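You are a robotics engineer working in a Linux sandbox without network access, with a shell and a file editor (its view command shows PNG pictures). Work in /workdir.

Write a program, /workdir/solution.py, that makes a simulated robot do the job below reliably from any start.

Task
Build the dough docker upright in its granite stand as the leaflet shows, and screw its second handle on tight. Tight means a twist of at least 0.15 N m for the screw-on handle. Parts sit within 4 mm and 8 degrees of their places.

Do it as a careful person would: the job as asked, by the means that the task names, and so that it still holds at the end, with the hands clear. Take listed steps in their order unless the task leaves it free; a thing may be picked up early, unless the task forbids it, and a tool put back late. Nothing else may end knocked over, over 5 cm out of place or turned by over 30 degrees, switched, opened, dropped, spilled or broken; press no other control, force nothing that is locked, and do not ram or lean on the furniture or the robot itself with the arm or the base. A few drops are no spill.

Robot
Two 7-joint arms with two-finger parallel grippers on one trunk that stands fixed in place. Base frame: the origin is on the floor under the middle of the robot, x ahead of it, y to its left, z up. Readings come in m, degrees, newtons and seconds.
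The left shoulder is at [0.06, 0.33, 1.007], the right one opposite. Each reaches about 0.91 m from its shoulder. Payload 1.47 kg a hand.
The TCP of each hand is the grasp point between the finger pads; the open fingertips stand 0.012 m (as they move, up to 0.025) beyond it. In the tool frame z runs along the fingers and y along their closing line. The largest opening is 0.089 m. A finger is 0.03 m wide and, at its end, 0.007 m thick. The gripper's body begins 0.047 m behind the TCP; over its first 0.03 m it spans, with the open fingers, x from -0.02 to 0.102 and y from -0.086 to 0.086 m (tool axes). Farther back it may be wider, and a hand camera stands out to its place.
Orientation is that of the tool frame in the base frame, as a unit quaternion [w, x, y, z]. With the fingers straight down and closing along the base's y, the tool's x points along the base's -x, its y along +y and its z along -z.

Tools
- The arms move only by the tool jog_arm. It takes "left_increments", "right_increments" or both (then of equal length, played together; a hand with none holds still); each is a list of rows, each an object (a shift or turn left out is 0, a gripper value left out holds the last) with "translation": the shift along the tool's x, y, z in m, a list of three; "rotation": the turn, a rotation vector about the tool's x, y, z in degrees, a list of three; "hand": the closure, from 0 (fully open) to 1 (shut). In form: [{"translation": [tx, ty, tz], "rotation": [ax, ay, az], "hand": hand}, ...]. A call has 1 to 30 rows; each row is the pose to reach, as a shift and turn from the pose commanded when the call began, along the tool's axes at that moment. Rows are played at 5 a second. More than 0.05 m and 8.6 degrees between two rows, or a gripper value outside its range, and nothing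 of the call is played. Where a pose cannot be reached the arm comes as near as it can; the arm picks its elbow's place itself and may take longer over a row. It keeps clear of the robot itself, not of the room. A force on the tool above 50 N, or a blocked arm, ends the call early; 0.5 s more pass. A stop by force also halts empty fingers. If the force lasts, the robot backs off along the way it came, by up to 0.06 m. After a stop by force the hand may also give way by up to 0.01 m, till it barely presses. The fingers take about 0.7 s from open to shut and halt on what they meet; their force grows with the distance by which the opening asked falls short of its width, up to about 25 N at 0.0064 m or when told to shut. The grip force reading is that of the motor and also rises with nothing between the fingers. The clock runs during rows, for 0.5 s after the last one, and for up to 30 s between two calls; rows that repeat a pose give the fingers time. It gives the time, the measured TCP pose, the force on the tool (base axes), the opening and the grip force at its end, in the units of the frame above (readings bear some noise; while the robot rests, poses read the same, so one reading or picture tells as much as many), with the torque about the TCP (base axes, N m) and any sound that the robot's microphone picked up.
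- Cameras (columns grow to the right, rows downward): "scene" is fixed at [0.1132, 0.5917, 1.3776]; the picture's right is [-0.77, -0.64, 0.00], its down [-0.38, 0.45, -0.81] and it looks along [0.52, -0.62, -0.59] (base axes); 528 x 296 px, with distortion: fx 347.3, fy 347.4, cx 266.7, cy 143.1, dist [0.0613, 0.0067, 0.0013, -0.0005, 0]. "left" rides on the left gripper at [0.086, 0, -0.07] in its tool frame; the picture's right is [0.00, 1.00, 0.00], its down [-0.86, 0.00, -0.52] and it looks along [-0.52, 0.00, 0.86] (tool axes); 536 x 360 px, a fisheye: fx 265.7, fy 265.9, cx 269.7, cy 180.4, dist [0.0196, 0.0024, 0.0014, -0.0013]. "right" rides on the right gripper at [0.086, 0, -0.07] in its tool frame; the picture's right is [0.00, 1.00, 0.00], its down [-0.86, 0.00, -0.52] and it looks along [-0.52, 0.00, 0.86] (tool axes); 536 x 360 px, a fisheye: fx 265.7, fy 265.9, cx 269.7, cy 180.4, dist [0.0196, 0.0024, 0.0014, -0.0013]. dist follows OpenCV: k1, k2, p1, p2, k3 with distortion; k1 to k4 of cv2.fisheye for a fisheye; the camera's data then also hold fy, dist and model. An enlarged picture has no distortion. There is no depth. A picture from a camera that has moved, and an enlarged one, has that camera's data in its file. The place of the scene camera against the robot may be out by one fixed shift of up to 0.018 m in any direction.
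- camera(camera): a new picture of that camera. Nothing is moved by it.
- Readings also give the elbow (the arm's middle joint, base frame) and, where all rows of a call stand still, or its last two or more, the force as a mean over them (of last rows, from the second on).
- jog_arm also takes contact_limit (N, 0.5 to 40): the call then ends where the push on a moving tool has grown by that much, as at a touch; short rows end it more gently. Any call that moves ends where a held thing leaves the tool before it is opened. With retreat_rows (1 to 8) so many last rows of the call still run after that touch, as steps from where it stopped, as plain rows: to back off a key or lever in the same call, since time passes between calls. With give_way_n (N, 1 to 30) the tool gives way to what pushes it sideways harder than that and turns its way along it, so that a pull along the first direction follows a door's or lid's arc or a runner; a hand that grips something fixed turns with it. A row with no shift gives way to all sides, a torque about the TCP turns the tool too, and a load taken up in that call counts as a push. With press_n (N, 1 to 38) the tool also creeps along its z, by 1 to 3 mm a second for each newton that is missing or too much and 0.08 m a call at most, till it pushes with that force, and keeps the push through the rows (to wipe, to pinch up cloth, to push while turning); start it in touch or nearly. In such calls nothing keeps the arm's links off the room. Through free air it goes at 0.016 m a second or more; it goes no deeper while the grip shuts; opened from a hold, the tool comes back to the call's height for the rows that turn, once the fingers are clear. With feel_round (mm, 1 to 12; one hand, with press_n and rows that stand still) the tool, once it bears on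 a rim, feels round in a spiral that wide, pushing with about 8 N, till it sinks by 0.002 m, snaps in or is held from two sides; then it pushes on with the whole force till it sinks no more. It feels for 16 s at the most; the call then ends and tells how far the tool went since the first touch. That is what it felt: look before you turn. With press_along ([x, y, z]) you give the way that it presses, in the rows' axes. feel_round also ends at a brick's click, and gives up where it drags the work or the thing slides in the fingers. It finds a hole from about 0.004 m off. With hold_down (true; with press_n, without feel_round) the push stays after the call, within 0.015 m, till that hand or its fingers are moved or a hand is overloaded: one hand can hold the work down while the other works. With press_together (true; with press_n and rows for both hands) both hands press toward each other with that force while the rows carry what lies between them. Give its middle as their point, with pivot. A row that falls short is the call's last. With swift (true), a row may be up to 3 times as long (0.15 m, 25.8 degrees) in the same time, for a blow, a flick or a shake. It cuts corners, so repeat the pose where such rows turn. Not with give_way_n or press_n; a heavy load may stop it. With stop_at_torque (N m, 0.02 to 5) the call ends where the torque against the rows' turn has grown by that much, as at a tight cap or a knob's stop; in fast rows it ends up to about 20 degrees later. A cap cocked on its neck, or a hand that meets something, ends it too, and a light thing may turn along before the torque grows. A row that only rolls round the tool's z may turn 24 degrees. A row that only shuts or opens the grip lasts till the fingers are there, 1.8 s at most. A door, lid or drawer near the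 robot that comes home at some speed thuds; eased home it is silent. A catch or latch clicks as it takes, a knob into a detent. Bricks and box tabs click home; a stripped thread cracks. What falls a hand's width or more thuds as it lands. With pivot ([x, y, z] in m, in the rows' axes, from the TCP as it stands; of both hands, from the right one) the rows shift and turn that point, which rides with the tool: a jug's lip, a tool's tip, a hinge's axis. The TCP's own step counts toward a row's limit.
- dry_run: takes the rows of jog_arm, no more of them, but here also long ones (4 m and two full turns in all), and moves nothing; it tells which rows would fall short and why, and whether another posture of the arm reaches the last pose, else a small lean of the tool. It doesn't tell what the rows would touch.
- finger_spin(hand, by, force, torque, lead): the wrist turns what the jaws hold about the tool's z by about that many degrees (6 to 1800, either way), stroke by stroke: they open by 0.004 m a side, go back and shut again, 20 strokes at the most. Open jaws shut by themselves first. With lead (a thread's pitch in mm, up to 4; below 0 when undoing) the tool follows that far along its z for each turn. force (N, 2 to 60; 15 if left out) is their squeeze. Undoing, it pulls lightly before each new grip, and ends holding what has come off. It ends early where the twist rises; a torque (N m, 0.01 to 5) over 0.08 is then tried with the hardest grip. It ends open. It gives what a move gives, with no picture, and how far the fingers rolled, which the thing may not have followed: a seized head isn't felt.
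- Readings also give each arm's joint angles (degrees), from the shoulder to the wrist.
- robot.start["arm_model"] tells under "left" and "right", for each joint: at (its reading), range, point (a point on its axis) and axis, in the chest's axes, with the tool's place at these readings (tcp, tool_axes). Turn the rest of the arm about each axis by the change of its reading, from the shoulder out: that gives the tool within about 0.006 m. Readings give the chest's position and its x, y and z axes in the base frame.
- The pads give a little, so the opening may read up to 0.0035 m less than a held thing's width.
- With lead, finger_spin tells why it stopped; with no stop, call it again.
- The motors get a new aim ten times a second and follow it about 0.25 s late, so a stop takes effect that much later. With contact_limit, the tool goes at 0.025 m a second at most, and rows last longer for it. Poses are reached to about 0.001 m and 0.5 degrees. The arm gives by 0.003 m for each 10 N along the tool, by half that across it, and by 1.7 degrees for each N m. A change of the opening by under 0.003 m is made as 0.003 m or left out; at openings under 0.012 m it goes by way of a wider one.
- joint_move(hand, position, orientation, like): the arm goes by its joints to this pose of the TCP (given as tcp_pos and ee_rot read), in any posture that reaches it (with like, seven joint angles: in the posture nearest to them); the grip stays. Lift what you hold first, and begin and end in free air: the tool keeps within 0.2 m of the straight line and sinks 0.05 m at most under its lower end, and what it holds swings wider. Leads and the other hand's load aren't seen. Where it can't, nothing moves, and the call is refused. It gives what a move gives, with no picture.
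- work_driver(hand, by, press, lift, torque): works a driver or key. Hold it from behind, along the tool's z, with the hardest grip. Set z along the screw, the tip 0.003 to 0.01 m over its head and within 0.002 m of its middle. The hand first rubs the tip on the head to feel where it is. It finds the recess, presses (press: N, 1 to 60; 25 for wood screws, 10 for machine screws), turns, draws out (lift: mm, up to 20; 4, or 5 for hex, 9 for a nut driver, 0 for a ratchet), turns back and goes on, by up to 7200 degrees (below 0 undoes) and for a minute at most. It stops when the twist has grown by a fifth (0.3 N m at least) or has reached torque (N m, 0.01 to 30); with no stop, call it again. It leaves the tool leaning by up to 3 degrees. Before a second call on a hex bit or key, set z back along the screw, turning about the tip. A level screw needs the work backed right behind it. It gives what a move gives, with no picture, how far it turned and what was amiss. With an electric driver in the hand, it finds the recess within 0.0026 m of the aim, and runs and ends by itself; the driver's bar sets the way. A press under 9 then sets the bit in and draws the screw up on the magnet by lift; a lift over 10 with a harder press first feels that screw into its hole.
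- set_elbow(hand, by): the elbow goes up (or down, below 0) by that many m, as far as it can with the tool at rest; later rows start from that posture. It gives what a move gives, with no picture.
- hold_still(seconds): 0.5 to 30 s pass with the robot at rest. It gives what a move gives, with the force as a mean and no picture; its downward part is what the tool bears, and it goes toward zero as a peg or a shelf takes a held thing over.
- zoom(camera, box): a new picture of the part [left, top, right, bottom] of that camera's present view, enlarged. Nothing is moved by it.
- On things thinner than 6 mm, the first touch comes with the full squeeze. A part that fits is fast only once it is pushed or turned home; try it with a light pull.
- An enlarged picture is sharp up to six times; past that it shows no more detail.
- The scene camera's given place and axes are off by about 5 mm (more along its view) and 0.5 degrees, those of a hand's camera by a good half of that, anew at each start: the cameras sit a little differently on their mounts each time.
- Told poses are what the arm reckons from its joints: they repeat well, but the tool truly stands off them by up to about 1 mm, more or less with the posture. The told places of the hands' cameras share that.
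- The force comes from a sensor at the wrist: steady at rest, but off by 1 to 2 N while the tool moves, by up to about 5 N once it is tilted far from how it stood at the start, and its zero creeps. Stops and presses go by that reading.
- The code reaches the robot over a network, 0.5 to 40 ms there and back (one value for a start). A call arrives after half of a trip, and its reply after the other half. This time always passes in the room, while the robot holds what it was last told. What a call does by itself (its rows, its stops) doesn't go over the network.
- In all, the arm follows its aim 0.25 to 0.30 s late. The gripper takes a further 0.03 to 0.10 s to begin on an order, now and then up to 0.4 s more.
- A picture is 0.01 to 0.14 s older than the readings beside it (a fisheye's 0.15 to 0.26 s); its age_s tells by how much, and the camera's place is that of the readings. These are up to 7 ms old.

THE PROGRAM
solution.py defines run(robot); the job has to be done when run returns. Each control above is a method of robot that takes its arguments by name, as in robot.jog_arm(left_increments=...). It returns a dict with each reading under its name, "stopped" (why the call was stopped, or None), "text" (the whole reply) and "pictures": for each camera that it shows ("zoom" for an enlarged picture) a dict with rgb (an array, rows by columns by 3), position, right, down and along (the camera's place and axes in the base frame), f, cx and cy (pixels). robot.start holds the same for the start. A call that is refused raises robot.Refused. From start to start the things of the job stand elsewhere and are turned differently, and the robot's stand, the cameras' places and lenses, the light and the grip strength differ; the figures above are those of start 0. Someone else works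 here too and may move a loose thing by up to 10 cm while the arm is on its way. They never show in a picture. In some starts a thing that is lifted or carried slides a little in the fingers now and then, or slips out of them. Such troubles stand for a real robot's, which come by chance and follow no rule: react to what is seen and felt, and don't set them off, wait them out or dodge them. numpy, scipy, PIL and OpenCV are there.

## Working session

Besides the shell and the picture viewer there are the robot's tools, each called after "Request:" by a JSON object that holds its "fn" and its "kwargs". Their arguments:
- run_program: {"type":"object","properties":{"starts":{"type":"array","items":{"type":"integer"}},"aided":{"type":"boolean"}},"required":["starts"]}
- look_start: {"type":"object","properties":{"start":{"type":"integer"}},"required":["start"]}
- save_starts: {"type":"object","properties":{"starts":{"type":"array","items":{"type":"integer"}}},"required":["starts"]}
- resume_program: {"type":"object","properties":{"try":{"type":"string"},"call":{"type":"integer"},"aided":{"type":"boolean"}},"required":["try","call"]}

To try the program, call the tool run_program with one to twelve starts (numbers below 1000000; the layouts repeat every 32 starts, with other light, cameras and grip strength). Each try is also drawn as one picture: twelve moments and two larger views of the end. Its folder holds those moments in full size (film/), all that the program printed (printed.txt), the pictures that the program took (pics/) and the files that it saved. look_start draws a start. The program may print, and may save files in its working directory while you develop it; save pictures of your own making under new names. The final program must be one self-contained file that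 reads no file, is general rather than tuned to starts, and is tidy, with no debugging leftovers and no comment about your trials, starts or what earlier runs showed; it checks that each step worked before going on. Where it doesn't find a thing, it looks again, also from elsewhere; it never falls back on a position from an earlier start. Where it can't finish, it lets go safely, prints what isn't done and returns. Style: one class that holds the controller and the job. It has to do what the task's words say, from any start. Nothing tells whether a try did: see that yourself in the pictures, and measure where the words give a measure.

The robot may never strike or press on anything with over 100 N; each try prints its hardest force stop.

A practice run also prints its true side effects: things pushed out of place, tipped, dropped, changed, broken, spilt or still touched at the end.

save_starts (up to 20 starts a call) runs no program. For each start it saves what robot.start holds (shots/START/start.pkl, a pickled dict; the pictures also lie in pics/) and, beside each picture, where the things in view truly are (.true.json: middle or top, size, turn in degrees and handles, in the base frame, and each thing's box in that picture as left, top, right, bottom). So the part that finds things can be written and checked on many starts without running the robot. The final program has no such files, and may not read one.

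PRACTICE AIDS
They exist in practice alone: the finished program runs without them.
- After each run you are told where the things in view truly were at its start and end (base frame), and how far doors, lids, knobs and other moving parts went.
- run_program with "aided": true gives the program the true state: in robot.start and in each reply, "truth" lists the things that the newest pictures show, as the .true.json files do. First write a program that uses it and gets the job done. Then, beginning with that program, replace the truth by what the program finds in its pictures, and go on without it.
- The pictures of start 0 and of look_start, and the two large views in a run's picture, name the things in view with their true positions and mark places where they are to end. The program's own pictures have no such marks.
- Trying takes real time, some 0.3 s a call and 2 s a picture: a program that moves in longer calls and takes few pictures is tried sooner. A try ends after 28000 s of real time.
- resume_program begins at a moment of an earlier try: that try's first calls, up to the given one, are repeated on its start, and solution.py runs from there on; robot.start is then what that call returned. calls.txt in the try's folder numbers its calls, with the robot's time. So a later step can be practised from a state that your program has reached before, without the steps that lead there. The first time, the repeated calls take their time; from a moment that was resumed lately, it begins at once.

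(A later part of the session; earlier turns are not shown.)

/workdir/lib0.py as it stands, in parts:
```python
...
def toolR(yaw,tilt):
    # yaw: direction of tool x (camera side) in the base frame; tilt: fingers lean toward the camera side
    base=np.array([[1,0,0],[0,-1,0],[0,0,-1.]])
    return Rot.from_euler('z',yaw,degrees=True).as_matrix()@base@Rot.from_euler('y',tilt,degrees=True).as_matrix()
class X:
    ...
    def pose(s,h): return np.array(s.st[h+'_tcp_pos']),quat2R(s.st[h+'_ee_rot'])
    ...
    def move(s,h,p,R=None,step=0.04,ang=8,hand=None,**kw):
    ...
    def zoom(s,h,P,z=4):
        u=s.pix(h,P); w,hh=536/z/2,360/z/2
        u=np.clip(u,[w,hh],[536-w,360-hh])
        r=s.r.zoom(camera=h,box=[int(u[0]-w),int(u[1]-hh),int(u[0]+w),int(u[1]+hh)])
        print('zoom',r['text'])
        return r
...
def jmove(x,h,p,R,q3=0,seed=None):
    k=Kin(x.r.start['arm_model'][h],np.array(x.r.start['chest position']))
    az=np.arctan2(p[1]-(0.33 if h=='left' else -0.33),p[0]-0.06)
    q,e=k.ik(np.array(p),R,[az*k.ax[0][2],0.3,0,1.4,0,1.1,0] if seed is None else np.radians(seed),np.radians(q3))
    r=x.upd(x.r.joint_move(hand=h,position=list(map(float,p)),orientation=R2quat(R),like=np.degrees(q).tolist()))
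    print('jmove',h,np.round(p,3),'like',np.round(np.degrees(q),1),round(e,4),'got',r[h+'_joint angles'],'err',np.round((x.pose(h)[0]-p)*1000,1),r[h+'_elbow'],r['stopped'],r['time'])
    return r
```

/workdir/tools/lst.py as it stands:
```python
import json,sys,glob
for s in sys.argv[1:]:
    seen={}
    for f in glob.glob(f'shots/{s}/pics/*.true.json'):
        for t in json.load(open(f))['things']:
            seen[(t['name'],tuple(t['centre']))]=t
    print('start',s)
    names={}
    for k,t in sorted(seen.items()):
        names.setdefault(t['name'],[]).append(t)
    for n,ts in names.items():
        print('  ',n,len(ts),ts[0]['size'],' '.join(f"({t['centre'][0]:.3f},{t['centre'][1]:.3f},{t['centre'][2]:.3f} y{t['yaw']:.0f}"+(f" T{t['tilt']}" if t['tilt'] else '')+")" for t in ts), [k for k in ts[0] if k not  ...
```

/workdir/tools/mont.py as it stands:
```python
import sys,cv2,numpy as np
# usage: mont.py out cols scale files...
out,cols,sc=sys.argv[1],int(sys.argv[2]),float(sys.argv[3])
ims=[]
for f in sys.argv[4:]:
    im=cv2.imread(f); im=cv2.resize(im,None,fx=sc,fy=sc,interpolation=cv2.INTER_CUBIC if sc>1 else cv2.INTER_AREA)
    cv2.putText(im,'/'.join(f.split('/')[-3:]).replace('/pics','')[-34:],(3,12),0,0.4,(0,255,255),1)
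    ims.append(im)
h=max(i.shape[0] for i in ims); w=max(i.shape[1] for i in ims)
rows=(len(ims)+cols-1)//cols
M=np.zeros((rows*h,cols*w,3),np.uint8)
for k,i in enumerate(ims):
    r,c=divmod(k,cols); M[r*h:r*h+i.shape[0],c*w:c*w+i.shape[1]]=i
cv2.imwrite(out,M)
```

Request:
{"fn": "run_program", "kwargs": {"starts": [13]}}

```text
start 13: the program ran to its end; ended at 42 s after 32 calls; force stops 0; side effects: none; picture: runs/005_start13/film.png
truly, at the start (base frame, m): granite stand middle [0.641, -0.038, 0.761], turned 93.0 degrees; docker axle middle [0.799, -0.307, 0.845], turned 119.0 degrees; spiked wheel middle [0.424, 0.19, 0.751], turned -90.0 degrees; red spacer middle [0.643, -0.35, 0.752], turned 75.0 degrees; spiked wheel middle [0.428, 0.333, 0.752], turned 1.0 degrees; red spacer middle [0.422, -0.179, 0.744], turned 127.0 degrees; spiked wheel middle [0.439, 0.416, 0.752], turned 1.0 degrees; red spacer middle [0.558, -0.204, 0.751], turned -168.0 degrees; spiked wheel middle [0.544, 0.2, 0.752], turned -52.0 degrees; red spacer middle [0.615, -0.198, 0.75], turned 66.0 degrees; spiked wheel middle [0.561, 0.358, 0.752], turned 179.0 degrees; red spacer middle [0.476, -0.246, 0.752], turned 18.0 degrees; spiked wheel middle [0.622, 0.443, 0.752], turned 83.0 degrees; red spacer middle [0.622, -0.301, 0.752], turned 177.0 degrees; spiked wheel middle [0.715, 0.372, 0.752], turned 34.0 degrees; steel collar middle [0.453, -0.418, 0.752], turned -98.0 degrees
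truly, at the end (base frame, m): granite stand middle [0.641, -0.038, 0.761], turned 93.0 degrees; docker axle middle [0.799, -0.307, 0.845], turned 119.0 degrees; spiked wheel middle [0.424, 0.19, 0.751], turned -90.0 degrees; red spacer middle [0.643, -0.35, 0.752], turned 75.0 degrees; spiked wheel middle [0.428, 0.333, 0.752], turned 1.0 degrees; red spacer middle [0.422, -0.179, 0.744], turned 127.0 degrees; spiked wheel middle [0.439, 0.416, 0.752], turned 1.0 degrees; red spacer middle [0.558, -0.204, 0.751], turned -168.0 degrees; spiked wheel middle [0.544, 0.2, 0.752], turned -52.0 degrees; red spacer middle [0.615, -0.198, 0.75], turned 66.0 degrees; spiked wheel middle [0.561, 0.358, 0.752], turned 179.0 degrees; red spacer middle [0.476, -0.246, 0.752], turned 18.0 degrees; spiked wheel middle [0.622, 0.443, 0.752], turned 83.0 degrees; red spacer middle [0.622, -0.301, 0.752], turned 177.0 degrees; spiked wheel middle [0.715, 0.372, 0.752], turned 34.0 degrees; steel collar middle [0.453, -0.418, 0.752], turned -98.0 degrees
0.43 q [20.9, 18.8, 7.7, 90.4, -2.5, 61.4, -1.2] F [-0.1, -0.2, -0.1] el [0.1921, -0.272, 1.268] t 29.3
move right [ 0.45 -0.25  0.9 ] err [ 0.2 -0.1 -0.3] ang 0.26 q [11.8, -8.5, -0.2, 138.0, 0.0, 50.4, 11.3] F [-0.6, -0.5, 0.1] el [0.068, -0.3281, 1.3051] t 31.3
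0.0888
right_grip_force: 0.1
right_joint angles: [11.8, -8.4, -0.2, 137.8, -0.1, 50.6, 11.4]
right_elbow: [0.0689, -0.3281, 1.305]
right hand out of reach, approached as far as the arm can: row 1
chest position: [0.0001, -0.0001, 1.007]
chest axes: [[1.0, 0.0, 0.0], [0.0, 1.0, 0.0], [0.0, 0.0, 1.0]] [11.8, -8.4, -0.2, 137.8, -0.1, 50.6, 11.4] [0.0689, -0.3281, 1.305]

right_torque: [0.04, -0.06, -0.01]
right_grip_width: 0.0888
right_grip_force: 0.1
right_joint angles: [86.9, -27.3, -71.1, 136.2, -30.9, 57.5, 35.5]
right_elbow: [0.1028, -0.4518, 1.2751]
chest position: [0.0002, -0.0002, 1.007]
chest axes: [[1.0, 0.0, 0.0], [0.0, 1.0, 0.0001], [0.0, -0.0001, 1.0]] [86.9, -27.3, -71.1, 136.2, -30.9, 57.5, 35.5] [0.1028, -0.4518, 1.2751]
88
right_grip_force: 0.0
right_joint angles: [62.0, -12.9, -49.2, 137.7, -12.2, 51.5, 21.1]
right_elbow: [0.0798, -0.3769, 1.3001]
right hand out of reach, approached as far as the arm can: row 1
chest position: [0.0001, -0.0001, 1.007]
chest axes: [[1.0, 0.0, 0.0], [0.0, 1.0, 0.0], [0.0, 0.0, 1.0]] [62.0, -12.9, -49.2, 137.7, -12.2, 51.5, 21.1] [0.0798, -0.3769, 1.3001]
{'stopped': None, 'text': 'right hand would fall short: row 1 (row 1: the arm is stretched; short by 0.183 m and 0.0 degrees; no clear posture reaches the last pose from here)', 'right hand would fall short': 'row 1 (row 1: the arm is stretched; short by 0.183 m and 0.0 degrees; no clear posture reaches the last pose from here)', 'pictures': {}}
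{'stopped': None, 'text': 'every row is in reach', 'every row is in reach': '', 'pictures': {}}
move right [ 0.55 -0.3   1.05] err [ 0.3 -0.5  0. ] ang 0.32 q [57.4, 4.0, -55.9, 100.5, 3.6, 77.3, 0.6] F [-0.1, -0.2, 0.0] el [0.1231, -0.3118, 1.2971] t 36.8
move right [ 0.74 -0.3   1.03] err [-0.7 -2.1  0.9] ang 0.61 q [42.3, 26.6, -48.3, 92.0, 27.4, 41.8, -13.5] F [0.1, 0.2, -0.1] el [0.207, -0.25, 1.2531] t 38.4
zoom 3.81 times; it has an f, cx and cy of its own
jmove right [ 0.62 -0.3   0.95] like [  13.1    2.5  -10.   129.5   -3.8   18.1 -173.4] 0.0 got [17.9, 2.7, -14.7, 129.4, -3.0, 18.0, -173.9] err [ 0.4  0.4 -0.3] [0.1252, -0.3231, 1.2969] None 42.3
zoom 2.81 times; it has an f, cx and cy of its own
zoom 2.58 times; it has an f, cx and cy of its own
```

```bash
cd /workdir; grep -E "^(move|jmove|STOP|[0-9.]+ times|right joints)" runs/005_start13/printed.txt | cut -c1-200 | head -22; python3 tools/mont.py out/m.png 4 0.85 runs/005_start13/pics/0{0[1-9],[1-9]?}_*.png
```

```text
jmove right [ 0.45 -0.3   1.08] like [  4.4 -17.   -0.  115.8   0.   81.2   4.4] 0.0 got [4.4, -17.1, 0.0, 116.0, -0.1, 81.0, 4.5] err [-0.1 -0.3 -0.4] [0.0239, -0.333, 1.302] None 3.8
0.47 times; it has an f, cx and cy of its own {'f': 125.0, 'cx': 267.8, 'cy': 267.8}
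2.14 times; it has an f, cx and cy of its own {'f': 568.7, 'cx': 522.5, 'cy': 0.9}
2.16 times; it has an f, cx and cy of its own {'f': 573.0, 'cx': 22.2, 'cy': 0.9}
move right [ 0.6  -0.3   1.08] err [0.5 0.2 0.8] ang 0.11 q [3.7, 13.1, -0.6, 81.9, 0.1, 85.1, 3.1] F [-0.2, -0.1, 0.4] el [0.1771, -0.323, 1.2799] t 5.2
move right [ 0.6  -0.1   1.05] err [-0.9  0.1  0.1] ang 0.16 q [18.2, 22.8, 6.6, 73.6, -2.4, 83.8, 24.5] F [-0.1, 0.1, 0.0] el [0.2121, -0.274, 1.2568] t 7.7
move right [ 0.6  -0.05  1.  ] err [ 0.2  0.6 -0.5] ang 0.22 q [17.4, 18.6, 11.7, 90.8, -3.8, 60.9, -0.3] F [-0.1, -0.1, 0.0] el [0.1929, -0.277, 1.268] t 9.9
move right [ 0.45 -0.25  0.9 ] err [-0.2 -1.   0. ] ang 0.32 q [8.0, -8.7, 3.5, 138.2, 0.3, 50.4, 11.3] F [-0.2, -0.5, -0.3] el [0.0672, -0.3262, 1.305] t 11.9
move right [ 0.5  -0.42  0.85] err [-0.3  0.2  0.2] ang 0.2 q [-3.2, 5.9, -8.5, 130.9, 1.4, 43.5, -12.7] F [0.1, -0.1, 0.1] el [0.1411, -0.3419, 1.293] t 13.4
move right [ 0.5  -0.42  0.85] err [-0.1  1.1 -0.3] ang 0.28 q [-7.1, 5.8, -4.3, 131.0, 0.4, 43.1, -81.6] F [-0.2, -0.1, -0.1] el [0.141, -0.344, 1.2928] t 15.8
move right [ 0.5  -0.42  0.85] err [ 0.2 -1.2 -0.2] ang 0.38 q [-3.5, 6.1, -8.3, 130.7, 1.3, 43.4, -12.4] F [-0.1, -0.1, -0.1] el [0.1417, -0.3429, 1.293] t 18.2
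move right [ 0.5  -0.3   0.85] err [-0.8  1.1  0.2] ang 0.16 q [8.3, 4.3, -4.3, 132.9, 0.4, 42.7, 73.6] F [0.1, 0.0, 0.0] el [0.1341, -0.323, 1.2949] t 20.5
move right [ 0.5  -0.3   0.85] err [0.3 0.1 0.5] ang 0.25 q [8.9, -3.3, -5.4, 150.4, -7.2, 13.3, 10.1] F [-0.1, -0.1, -0.1] el [0.0949, -0.329, 1.3029] t 23.1
move right [ 0.6  -0.05  1.  ] err [-0.7 -0.9  1. ] ang 0.07 q [21.4, 18.1, 6.8, 91.1, -2.0, 61.0, -1.4] F [0.0, 0.1, 0.0] el [0.1891, -0.2729, 1.2689] t 25.2
move right [ 0.45 -0.25  0.9 ] err [ 0.3  0.1 -1.3] ang 0.66 q [12.4, -8.7, -0.9, 138.5, 0.2, 49.8, 11.5] F [0.0, 0.0, 0.4] el [0.0681, -0.329, 1.305] t 27.2
move right [ 0.6  -0.05  1.  ] err [-0.2  0.5 -1.5] ang 0.43 q [20.9, 18.8, 7.7, 90.4, -2.5, 61.4, -1.2] F [-0.1, -0.2, -0.1] el [0.1921, -0.272, 1.268] t 29.3
move right [ 0.45 -0.25  0.9 ] err [ 0.2 -0.1 -0.3] ang 0.26 q [11.8, -8.5, -0.2, 138.0, 0.0, 50.4, 11.3] F [-0.6, -0.5, 0.1] el [0.068, -0.3281, 1.3051] t 31.3
move right [ 0.55 -0.3   1.05] err [ 0.3 -0.5  0. ] ang 0.32 q [57.4, 4.0, -55.9, 100.5, 3.6, 77.3, 0.6] F [-0.1, -0.2, 0.0] el [0.1231, -0.3118, 1.2971] t 36.8
move right [ 0.74 -0.3   1.03] err [-0.7 -2.1  0.9] ang 0.61 q [42.3, 26.6, -48.3, 92.0, 27.4, 41.8, -13.5] F [0.1, 0.2, -0.1] el [0.207, -0.25, 1.2531] t 38.4
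jmove right [ 0.62 -0.3   0.95] like [  13.1    2.5  -10.   129.5   -3.8   18.1 -173.4] 0.0 got [17.9, 2.7, -14.7, 129.4, -3.0, 18.0, -173.9] err [ 0.4  0.4 -0.3] [0.1252, -0.3231, 1.2969] None 42.3
```

View /workdir/out/m.png

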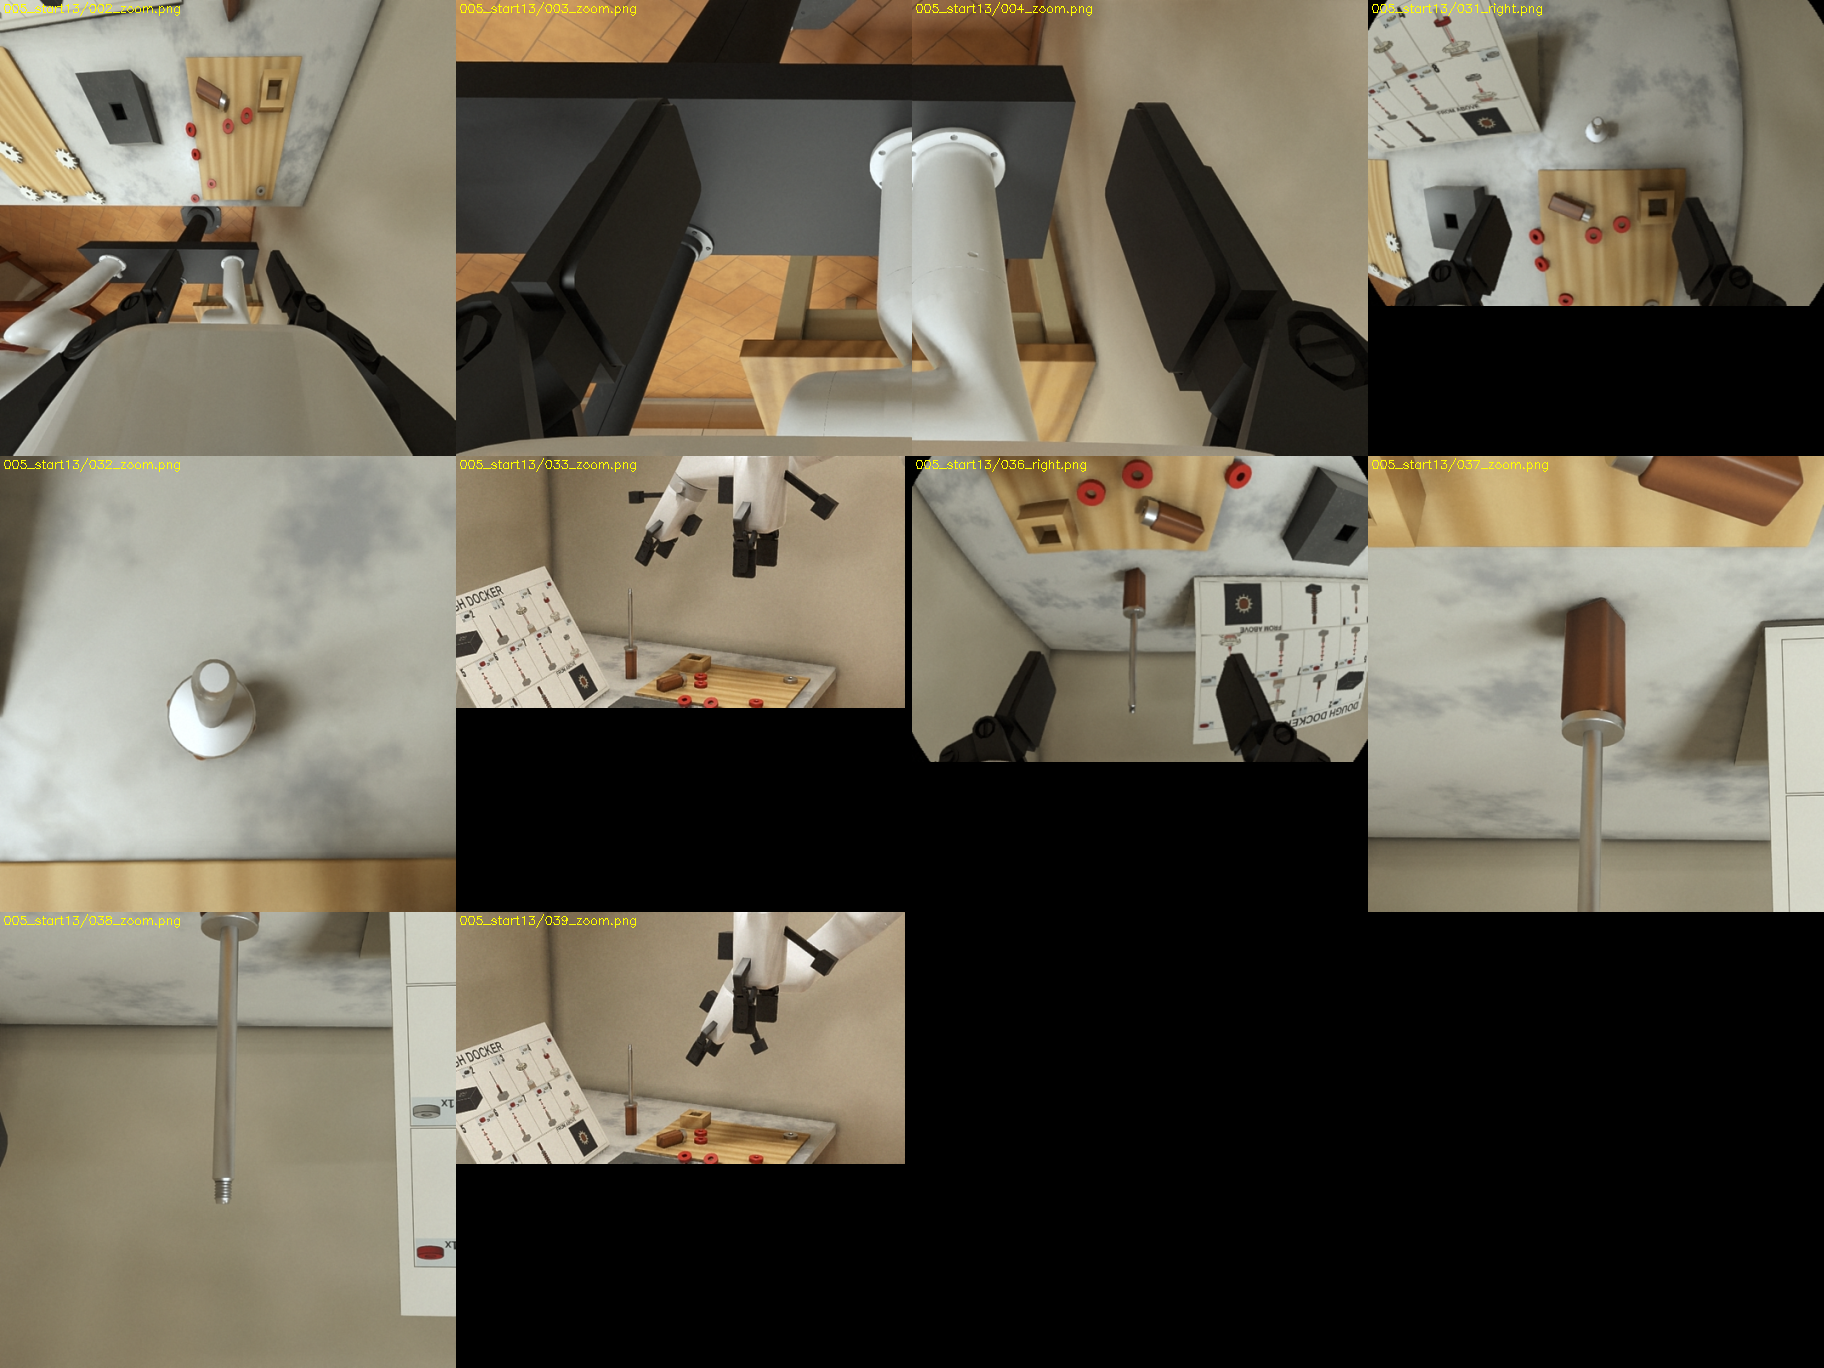

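```bash
cd /workdir
cat lib0.py > solution.py; cat >> solution.py <<'E'
def run(robot):
    x=X(robot)
    for h,sg in (('right',-1),('left',1)):
        p,R=x.pose(h); x.move(h,[p[0],p[1],1.1],R)
        jmove(x,h,[0.5,0.3*sg,1.1],toolR(0,20))
    for h,sg in (('right',-1),('left',1)):
        for k,(p,yaw,tilt) in enumerate([([0.52,0.31*sg,1.04],0,31),([0.70,0.31*sg,1.04],0,31),([0.62,0.1*sg,1.04],-25*sg,31)]):
            x.move(h,p,toolR(yaw,tilt))
            robot.camera(camera=h)
            if k==0: robot.zoom(camera=h,box=[150,70,390,300])
            if k==1: robot.zoom(camera=h,box=[150,70,390,300]); robot.zoom(camera=h,box=[110,210,430,345])
        x.move(h,[0.45,0.33*sg,1.1],toolR(0,20))
E
```

```text
(no output)
```

Request:
{"fn": "run_program", "kwargs": {"starts": [3,6,9,14]}}

```text
start 3: the program ran to its end; ended at 24 s after 24 calls; force stops 0; side effects: none; picture: runs/006_start3/film.png
truly, at the start (base frame, m): granite stand middle [0.705, -0.113, 0.761], turned -120.0 degrees; docker axle middle [0.893, -0.352, 0.845], turned 176.0 degrees; spiked wheel middle [0.525, 0.153, 0.751], turned -76.0 degrees; red spacer middle [0.552, -0.465, 0.752], turned 117.0 degrees; spiked wheel middle [0.621, 0.307, 0.752], turned -131.0 degrees; red spacer middle [0.538, -0.403, 0.752], turned 33.0 degrees; spiked wheel middle [0.525, 0.333, 0.751], turned -50.0 degrees; red spacer middle [0.678, -0.541, 0.752], turned -117.0 degrees; spiked wheel middle [0.702, 0.097, 0.752], turned -79.0 degrees; red spacer middle [0.689, -0.279, 0.75], turned -70.0 degrees; spiked wheel middle [0.733, 0.198, 0.752], turned 13.0 degrees; red spacer middle [0.641, -0.371, 0.752], turned 83.0 degrees; spiked wheel middle [0.747, 0.312,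 0.752], turned 3.0 degrees; red spacer middle [0.634, -0.468, 0.752], turned -169.0 degrees; spiked wheel middle [0.828, 0.17, 0.752], turned -165.0 degrees; steel collar middle [0.545, -0.55, 0.751], turned -173.0 degrees
truly, at the end (base frame, m): granite stand middle [0.705, -0.113, 0.761], turned -120.0 degrees; docker axle middle [0.893, -0.352, 0.845], turned 176.0 degrees; spiked wheel middle [0.525, 0.153, 0.751], turned -76.0 degrees; red spacer middle [0.552, -0.465, 0.752], turned 117.0 degrees; spiked wheel middle [0.621, 0.307, 0.752], turned -131.0 degrees; red spacer middle [0.538, -0.403, 0.752], turned 33.0 degrees; spiked wheel middle [0.525, 0.333, 0.751], turned -50.0 degrees; red spacer middle [0.678, -0.541, 0.752], turned -117.0 degrees; spiked wheel middle [0.702, 0.097, 0.752], turned -79.0 degrees; red spacer middle [0.689, -0.279, 0.75], turned -70.0 degrees; spiked wheel middle [0.733, 0.198, 0.752], turned 13.0 degrees; red spacer middle [0.641, -0.371, 0.752], turned 83.0 degrees; spiked wheel middle [0.747, 0.312, 0.752], turned 3.0 degrees; red spacer middle [0.634, -0.468, 0.752], turned -169.0 degrees; spiked wheel middle [0.828, 0.17, 0.752], turned -165.0 degrees; steel collar middle [0.545, -0.55, 0.751], turned -173.0 degrees
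move right [ 0.4493 -0.3234  1.1   ] err [0.  0.1 0. ] ang 0.16 q [64.6, -29.1, -47.8, 111.6, -21.2, 89.0, -159.1] F [-0.1, 0.0, -0.2] el [0.047, -0.448, 1.2799] t 1.0
jmove right [ 0.5 -0.3  1.1] like [  4.6 -22.9   0.  124.3  -1.8  58.7   5.3] 0.0 got [5.1, -23.0, -0.4, 124.4, -2.2, 58.6, 5.4] err [-0.1  0.1 -0.5] [-0.0059, -0.336, 1.297] None 4.9
move left [0.3887 0.0464 1.1   ] err [ 0.   0.1 -0.3] ang 0.0 q [35.2, -8.5, 5.1, 104.4, 0.8, 83.9, -139.8] F [-0.3, 0.0, -0.2] el [0.064, 0.321, 1.3051] t 5.8
jmove left [0.5 0.3 1.1] like [  4.6 -22.9   0.  124.2  -1.8  58.7   5.3] 0.0 got [3.3, -22.9, 1.1, 124.1, -1.1, 58.9, 4.6] err [-0.3  0.1  0.3] [-0.0061, 0.333, 1.2972] None 9.4
move right [ 0.52 -0.31  1.04] err [0.1 0.1 0.9] ang 0.54 q [4.1, -24.2, -1.1, 140.3, -3.5, 33.3, 5.6] F [-1.3, -0.3, 0.8] el [-0.0119, -0.336, 1.2959] t 10.3
move right [ 0.7  -0.31  1.04] err [ 0.5 -0.3  0.9] ang 0.33 q [3.6, 10.4, -1.7, 104.4, -1.6, 34.1, 3.2] F [-1.3, -0.4, 0.9] el [0.164, -0.3249, 1.286] t 12.1
move right [ 0.62 -0.1   1.04] err [-2.4  0.5 -0.5] ang 0.32 q [12.9, 3.5, 9.3, 113.2, 2.2, 32.3, -4.8] F [-1.5, 0.1, 1.9] el [0.126, -0.3059, 1.2959] t 14.0
move right [ 0.45 -0.33  1.1 ] err [ 1.1 -0.4  0.1] ang 0.19 q [1.3, -33.0, -1.1, 131.7, -0.7, 61.1, 0.5] F [-0.7, -0.1, 0.4] el [-0.055, -0.3341, 1.2808] t 16.9
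move left [0.52 0.31 1.04] err [ 0.5 -0.4  0.8] ang 0.23 q [2.3, -24.3, 0.7, 140.6, -2.6, 32.7, 4.8] F [-0.3, 0.7, 0.6] el [-0.013, 0.332, 1.2959] t 17.8
move left [0.7  0.31 1.04] err [ 0.2  1.3 -0.2] ang 0.41 q [1.8, 10.5, 0.0, 104.3, -1.2, 34.2, 2.8] F [-0.5, 0.7, 0.4] el [0.1651, 0.3272, 1.286] t 19.4
move left [0.62 0.1  1.04] err [-0.8 -0.3 -1. ] ang 0.51 q [11.6, 3.8, 10.8, 113.1, 0.5, 32.0, -3.1] F [0.2, 0.4, 0.5] el [0.1271, 0.3062, 1.2959] t 21.3
move left [0.45 0.33 1.1 ] err [ 2.  -0.3 -0.5] ang 0.4 q [0.3, -32.5, -0.3, 131.3, 0.0, 61.5, -0.1] F [-0.3, 0.1, 0.1] el [-0.0529, 0.3312, 1.2821] t 24.2

start 6: the program ran to its end; ended at 27 s after 24 calls; force stops 0; side effects: none; picture: runs/006_start6/film.png
truly, at the start (base frame, m): granite stand middle [0.587, 0.05, 0.761], turned 127.0 degrees; docker axle middle [0.656, -0.522, 0.821], turned -85.0 degrees; spiked wheel middle [0.387, 0.189, 0.752], turned 176.0 degrees; red spacer middle [0.476, -0.243, 0.752], turned 4.0 degrees; spiked wheel middle [0.423, 0.276, 0.752], turned 31.0 degrees; red spacer middle [0.55, -0.291, 0.752], turned -137.0 degrees; spiked wheel middle [0.418, 0.433, 0.752], turned -58.0 degrees; red spacer middle [0.523, -0.182, 0.75], turned 58.0 degrees; spiked wheel middle [0.527, 0.21, 0.752], turned -137.0 degrees; red spacer middle [0.573, -0.438, 0.752], turned -36.0 degrees; spiked wheel middle [0.54, 0.315, 0.752], turned -90.0 degrees; red spacer middle [0.601, -0.297, 0.752], turned 173.0 degrees; spiked wheel middle [0.561, 0.385, 0.752], turned 2.0 degrees; red spacer middle [0.508, -0.355, 0.752], turned -50.0 degrees; spiked wheel middle [0.656, 0.325, 0.752], turned 180.0 degrees; steel collar middle [0.371, -0.319, 0.75], turned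 -141.0 degrees
truly, at the end (base frame, m): granite stand middle [0.587, 0.05, 0.761], turned 127.0 degrees; docker axle middle [0.656, -0.522, 0.821], turned -85.0 degrees; spiked wheel middle [0.387, 0.189, 0.752], turned 176.0 degrees; red spacer middle [0.476, -0.243, 0.752], turned 4.0 degrees; spiked wheel middle [0.423, 0.276, 0.752], turned 31.0 degrees; red spacer middle [0.55, -0.291, 0.752], turned -137.0 degrees; spiked wheel middle [0.418, 0.433, 0.752], turned -58.0 degrees; red spacer middle [0.523, -0.182, 0.75], turned 58.0 degrees; spiked wheel middle [0.527, 0.21, 0.752], turned -137.0 degrees; red spacer middle [0.573, -0.438, 0.752], turned -36.0 degrees; spiked wheel middle [0.54, 0.315, 0.752], turned -90.0 degrees; red spacer middle [0.601, -0.297, 0.752], turned 173.0 degrees; spiked wheel middle [0.561, 0.385, 0.752], turned 2.0 degrees; red spacer middle [0.508, -0.355, 0.752], turned -50.0 degrees; spiked wheel middle [0.656, 0.325, 0.752], turned 180.0 degrees; steel collar middle [0.371, -0.319, 0.75], turned -141.0 degrees
move right [ 0.4042 -0.2248  1.1   ] err [-0.9  0.   0.2] ang 0.11 q [77.8, -35.2, -42.7, 116.1, -23.0, 91.2, -139.8] F [0.2, 0.2, 0.0] el [0.0661, -0.472, 1.2691] t 1.0
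jmove right [ 0.5 -0.3  1.1] like [  4.6 -22.9   0.  124.2  -1.9  58.8   5.3] 0.0 got [4.6, -22.8, 0.1, 124.2, -1.9, 58.7, 5.6] err [ 0.4  0.1 -0.4] [-0.0052, -0.3349, 1.297] None 4.6
move left [0.4708 0.2066 1.1   ] err [-0.6 -0.4 -0.1] ang 0.11 q [35.2, -9.9, -16.5, 105.3, -2.8, 84.2, -160.7] F [0.2, -0.2, -0.4] el [0.0682, 0.3432, 1.304] t 5.8
jmove left [0.5 0.3 1.1] like [  4.6 -22.9   0.  124.2  -1.9  58.7   5.3] 0.0 got [3.8, -22.9, 0.5, 124.2, -1.2, 58.8, 4.9] err [-0.1  0.3  0. ] [-0.0061, 0.334, 1.297] None 9.8
move right [ 0.52 -0.31  1.04] err [-0.5  0.   1.1] ang 0.19 q [3.6, -24.4, -0.6, 140.5, -3.5, 33.2, 5.4] F [-0.2, 1.6, 1.7] el [-0.0131, -0.3349, 1.2962] t 10.8
move right [ 0.7  -0.31  1.04] err [ 0.6  0.1 -0.7] ang 0.19 q [3.1, 10.6, -1.2, 104.2, -1.2, 34.4, 2.9] F [0.1, 1.5, 1.6] el [0.165, -0.325, 1.285] t 12.4
move right [ 0.62 -0.1   1.04] err [-1.2  0.  -0.6] ang 0.34 q [12.6, 3.7, 9.7, 113.1, 1.2, 32.1, -3.7] F [-0.4, 1.3, 0.9] el [0.127, -0.306, 1.2961] t 14.3
move right [ 0.45 -0.33  1.1 ] err [ 1.3  0.  -0.1] ang 0.41 q [1.1, -32.9, -1.0, 131.7, -0.3, 61.1, -0.1] F [0.4, 1.0, 0.8] el [-0.0552, -0.3332, 1.2821] t 17.3
move left [0.52 0.31 1.04] err [-0.1 -0.3 -0.2] ang 0.23 q [2.8, -24.3, 0.2, 140.8, -3.0, 32.7, 5.0] F [-0.3, -1.1, 0.1] el [-0.013, 0.3331, 1.2959] t 18.4
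move left [0.7  0.31 1.04] err [ 0.  -0.1  0.6] ang 0.28 q [2.4, 10.4, -0.3, 104.3, -2.1, 34.3, 3.4] F [-0.5, -0.9, 0.4] el [0.164, 0.3259, 1.2861] t 20.9
move left [0.62 0.1  1.04] err [0.4 0.4 0.5] ang 0.26 q [11.6, 3.9, 10.5, 112.6, 1.8, 32.4, -4.2] F [-0.6, -0.2, 0.3] el [0.1281, 0.306, 1.2961] t 23.6
move left [0.45 0.33 1.1 ] err [1.1 0.3 0.2] ang 0.36 q [0.3, -33.0, -0.4, 131.7, 0.1, 61.2, -0.3] F [-0.2, -0.7, 0.2] el [-0.055, 0.331, 1.2808] t 26.6

start 9: the program ran to its end; ended at 27 s after 24 calls; force stops 0; side effects: none; picture: runs/006_start9/film.png
truly, at the start (base frame, m): granite stand middle [0.688, 0.095, 0.761], turned 144.0 degrees; docker axle middle [0.801, -0.009, 0.758], turned -85.0 degrees; spiked wheel middle [0.596, 0.249, 0.752], turned -180.0 degrees; red spacer middle [0.584, -0.215, 0.752], turned 56.0 degrees; spiked wheel middle [0.528, 0.354, 0.752], turned 92.0 degrees; red spacer middle [0.736, -0.313, 0.752], turned -27.0 degrees; spiked wheel middle [0.55, 0.462, 0.752], turned 129.0 degrees; red spacer middle [0.586, -0.292, 0.752], turned 160.0 degrees; spiked wheel middle [0.708, 0.275, 0.752], turned -97.0 degrees; red spacer middle [0.523, -0.207, 0.75], turned 57.0 degrees; spiked wheel middle [0.673, 0.351, 0.752], turned -93.0 degrees; red spacer middle [0.649, -0.323, 0.752], turned -113.0 degrees; spiked wheel middle [0.706, 0.47, 0.752], turned 177.0 degrees; red spacer middle [0.727, -0.255, 0.752], turned 43.0 degrees; spiked wheel middle [0.786, 0.445, 0.752], turned -141.0 degrees; steel collar middle [0.688, -0.4, 0.751], turned -100.0 degrees
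truly, at the end (base frame, m): granite stand middle [0.688, 0.095, 0.761], turned 144.0 degrees; docker axle middle [0.801, -0.009, 0.758], turned -85.0 degrees; spiked wheel middle [0.596, 0.249, 0.752], turned -180.0 degrees; red spacer middle [0.584, -0.215, 0.752], turned 56.0 degrees; spiked wheel middle [0.528, 0.354, 0.752], turned 92.0 degrees; red spacer middle [0.736, -0.313, 0.752], turned -27.0 degrees; spiked wheel middle [0.55, 0.462, 0.752], turned 129.0 degrees; red spacer middle [0.586, -0.292, 0.752], turned 160.0 degrees; spiked wheel middle [0.708, 0.275, 0.752], turned -97.0 degrees; red spacer middle [0.523, -0.207, 0.75], turned 57.0 degrees; spiked wheel middle [0.673, 0.351, 0.752], turned -93.0 degrees; red spacer middle [0.649, -0.323, 0.752], turned -113.0 degrees; spiked wheel middle [0.706, 0.47, 0.752], turned 177.0 degrees; red spacer middle [0.727, -0.255, 0.752], turned 43.0 degrees; spiked wheel middle [0.786, 0.445, 0.752], turned -141.0 degrees; steel collar middle [0.688, -0.4, 0.751], turned -100.0 degrees
move right [ 0.4339 -0.1611  1.1   ] err [-0.4 -0.1  0.2] ang 0.16 q [82.6, -21.2, -47.3, 108.3, -15.4, 86.4, -141.8] F [0.2, -0.1, -0.1] el [0.0891, -0.4069, 1.2932] t 1.2
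jmove right [ 0.5 -0.3  1.1] like [  4.7 -22.9   0.  124.3  -1.9  58.7   5.3] 0.0 got [4.7, -22.6, -0.1, 123.8, -1.7, 59.1, 5.1] err [ 0.3 -0.4  0.3] [-0.004, -0.335, 1.298] None 4.9
move left [0.4228 0.1885 1.1   ] err [-0.2 -0.3 -0.3] ang 0.0 q [53.9, -19.3, -26.5, 112.4, -8.5, 85.1, -150.5] F [0.2, -0.3, -0.1] el [0.048, 0.386, 1.299] t 5.8
jmove left [0.5 0.3 1.1] like [  4.6 -22.9   0.  124.3  -1.8  58.7   5.3] 0.0 got [4.9, -22.8, -0.3, 124.1, -1.8, 58.9, 5.3] err [ 0.1 -0.1 -0.1] [-0.0049, 0.3362, 1.297] None 9.7
move right [ 0.52 -0.31  1.04] err [ 0.1 -0.4 -0.1] ang 0.19 q [3.5, -24.4, -0.6, 140.8, -3.6, 32.5, 5.6] F [0.3, -0.2, 0.5] el [-0.0131, -0.3349, 1.2958] t 10.6
move right [ 0.7  -0.31  1.04] err [0.2 0.5 0.6] ang 0.33 q [3.1, 10.3, -1.1, 104.5, -2.0, 34.0, 3.6] F [0.0, -0.1, 0.0] el [0.1639, -0.3251, 1.2861] t 12.4
move right [ 0.62 -0.1   1.04] err [-1.1 -0.3  0.6] ang 0.12 q [12.4, 3.7, 9.9, 112.7, 1.6, 32.8, -4.0] F [0.2, 0.2, -0.2] el [0.127, -0.3059, 1.2958] t 14.4
move right [ 0.45 -0.33  1.1 ] err [ 0.9  0.  -1.6] ang 0.5 q [0.8, -33.1, -0.8, 132.2, 0.0, 60.7, 0.0] F [0.0, 0.2, 0.1] el [-0.0561, -0.3321, 1.2811] t 17.4
move left [0.52 0.31 1.04] err [-0.1 -0.5  0.7] ang 0.19 q [3.8, -24.4, -0.8, 140.7, -3.7, 32.7, 5.7] F [-0.1, -0.3, 0.4] el [-0.013, 0.3359, 1.295] t 18.4
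move left [0.7  0.31 1.04] err [-0.7  0.8 -0.2] ang 0.15 q [3.5, 10.3, -1.6, 104.7, -1.6, 34.0, 3.1] F [0.0, -0.3, 0.0] el [0.164, 0.325, 1.2859] t 20.9
move left [0.62 0.1  1.04] err [1.1 0.4 0.9] ang 0.35 q [12.8, 4.1, 9.3, 112.2, 1.5, 32.9, -3.9] F [-0.1, 0.0, 0.0] el [0.1289, 0.306, 1.2958] t 23.6
move left [0.45 0.33 1.1 ] err [ 1.2  1.4 -1.4] ang 0.39 q [1.2, -33.0, -1.1, 132.0, -0.7, 60.9, 0.1] F [0.3, -0.2, 0.1] el [-0.0549, 0.333, 1.2808] t 26.6

start 14: the program ran to its end; ended at 24 s after 24 calls; force stops 0; side effects: none; picture: runs/006_start14/film.png
truly, at the start (base frame, m): granite stand middle [0.644, -0.179, 0.761], turned -125.0 degrees; docker axle middle [0.793, -0.575, 0.853], turned 81.0 degrees; spiked wheel middle [0.53, 0.057, 0.752], turned -88.0 degrees; red spacer middle [0.545, -0.325, 0.749], turned 40.0 degrees; spiked wheel middle [0.544, 0.146, 0.752], turned -142.0 degrees; red spacer middle [0.539, -0.403, 0.752], turned -154.0 degrees; spiked wheel middle [0.48, 0.249, 0.752], turned 68.0 degrees; red spacer middle [0.643, -0.452, 0.752], turned -128.0 degrees; spiked wheel middle [0.631, 0.043, 0.752], turned -31.0 degrees; red spacer middle [0.478, -0.543, 0.752], turned -25.0 degrees; spiked wheel middle [0.681, 0.139, 0.752], turned 137.0 degrees; red spacer middle [0.68, -0.598, 0.751], turned -7.0 degrees; spiked wheel middle [0.65, 0.236, 0.752], turned -154.0 degrees; red spacer middle [0.574, -0.475, 0.752], turned -66.0 degrees; spiked wheel middle [0.781, 0.17, 0.752], turned 142.0 degrees; steel collar middle [0.562, -0.593, 0.752], turned 137.0 degrees
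truly, at the end (base frame, m): granite stand middle [0.644, -0.179, 0.761], turned -125.0 degrees; docker axle middle [0.793, -0.575, 0.853], turned 81.0 degrees; spiked wheel middle [0.53, 0.057, 0.752], turned -88.0 degrees; red spacer middle [0.545, -0.325, 0.749], turned 40.0 degrees; spiked wheel middle [0.544, 0.146, 0.752], turned -142.0 degrees; red spacer middle [0.539, -0.403, 0.752], turned -154.0 degrees; spiked wheel middle [0.48, 0.249, 0.752], turned 68.0 degrees; red spacer middle [0.643, -0.452, 0.752], turned -128.0 degrees; spiked wheel middle [0.631, 0.043, 0.752], turned -31.0 degrees; red spacer middle [0.478, -0.543, 0.752], turned -25.0 degrees; spiked wheel middle [0.681, 0.139, 0.752], turned 137.0 degrees; red spacer middle [0.68, -0.598, 0.751], turned -7.0 degrees; spiked wheel middle [0.65, 0.236, 0.752], turned -154.0 degrees; red spacer middle [0.574, -0.475, 0.752], turned -66.0 degrees; spiked wheel middle [0.781, 0.17, 0.752], turned 142.0 degrees; steel collar middle [0.562, -0.593, 0.752], turned 137.0 degrees
move right [ 0.3971 -0.3768  1.1   ] err [ 0.2 -0.6 -0.1] ang 0.11 q [-62.8, -36.6, 37.7, 119.1, 21.3, 91.3, 149.5] F [-0.1, 0.0, -0.1] el [0.0239, -0.1901, 1.2671] t 1.0
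jmove right [ 0.5 -0.3  1.1] like [  4.6 -22.9   0.  124.2  -1.8  58.8   5.3] 0.0 got [4.0, -22.9, 0.6, 124.3, -1.7, 58.5, 5.2] err [ 0.3  0.3 -0.3] [-0.0061, -0.3341, 1.2969] None 4.6
move left [0.5014 0.0098 1.1   ] err [-0.6 -0.3 -0.8] ang 0.0 q [18.5, 15.4, 21.7, 76.9, -5.7, 88.7, -140.3] F [-0.2, 0.1, -0.1] el [0.172, 0.272, 1.2762] t 5.6
jmove left [0.5 0.3 1.1] like [  4.6 -22.9   0.  124.2  -1.8  58.8   5.3] 0.0 got [4.4, -22.9, 0.2, 124.2, -1.8, 58.8, 5.2] err [0.  0.3 0.3] [-0.0061, 0.3352, 1.297] None 9.3
move right [ 0.52 -0.31  1.04] err [-0.3 -0.2  0.7] ang 0.42 q [3.0, -24.2, -0.1, 140.4, -3.0, 33.3, 4.9] F [-0.7, 0.4, -0.6] el [-0.012, -0.3343, 1.296] t 10.3
move right [ 0.7  -0.31  1.04] err [0.2 0.1 0.4] ang 0.19 q [2.7, 10.4, -0.8, 104.2, -1.4, 34.4, 3.0] F [-0.5, 0.5, -0.1] el [0.165, -0.326, 1.286] t 12.0
move right [ 0.62 -0.1   1.04] err [-1.   0.1 -0.6] ang 0.34 q [12.2, 3.7, 10.1, 113.1, 1.3, 32.0, -4.0] F [-0.7, 0.3, 0.0] el [0.127, -0.3061, 1.2959] t 14.0
move right [ 0.45 -0.33  1.1 ] err [ 1.3 -0.5 -1.1] ang 0.35 q [0.9, -33.0, -0.8, 132.0, -0.4, 60.9, 0.0] F [-0.5, 0.1, 0.4] el [-0.0561, -0.3331, 1.2811] t 17.1
move left [0.52 0.31 1.04] err [-0.4 -0.5  0.5] ang 0.37 q [3.2, -24.3, -0.2, 140.6, -3.2, 33.0, 5.5] F [1.0, -0.8, -1.0] el [-0.0132, 0.3341, 1.296] t 18.1
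move left [0.7  0.31 1.04] err [ 0.7 -0.7 -0.5] ang 0.25 q [3.1, 10.6, -1.2, 104.4, -1.4, 34.0, 2.8] F [0.9, -1.2, -0.5] el [0.1651, 0.325, 1.2852] t 20.1
move left [0.62 0.1  1.04] err [-0.5  0.1  1. ] ang 0.2 q [12.6, 3.8, 9.7, 112.6, 1.4, 32.7, -3.8] F [0.2, -1.2, 0.0] el [0.127, 0.3059, 1.2958] t 22.1
move left [0.45 0.33 1.1 ] err [ 0.1  1.6 -1.4] ang 0.23 q [0.9, -33.1, -1.0, 132.0, -0.4, 61.0, 0.1] F [0.1, -0.7, -0.5] el [-0.0561, 0.333, 1.2811] t 24.4
```

```bash
cd /workdir; ls runs/006_start3/pics/*.png | xargs -n1 basename | tr '\n' ' '; python3 tools/mont.py out/m.png 4 0.9 $(for s in 3 6 9 14; do ls runs/006_start$s/pics/0*_right.png | tail -3;  ls runs/006_start$s/pics/0*_left.png | tail -2 | head -1; done)
```

```text
000_left.png 000_right.png 000_scene.png 007_right.png 008_zoom.png 011_right.png 012_zoom.png 013_zoom.png 015_right.png 019_left.png 020_zoom.png 022_left.png 023_zoom.png 024_zoom.png 026_left.png 
```

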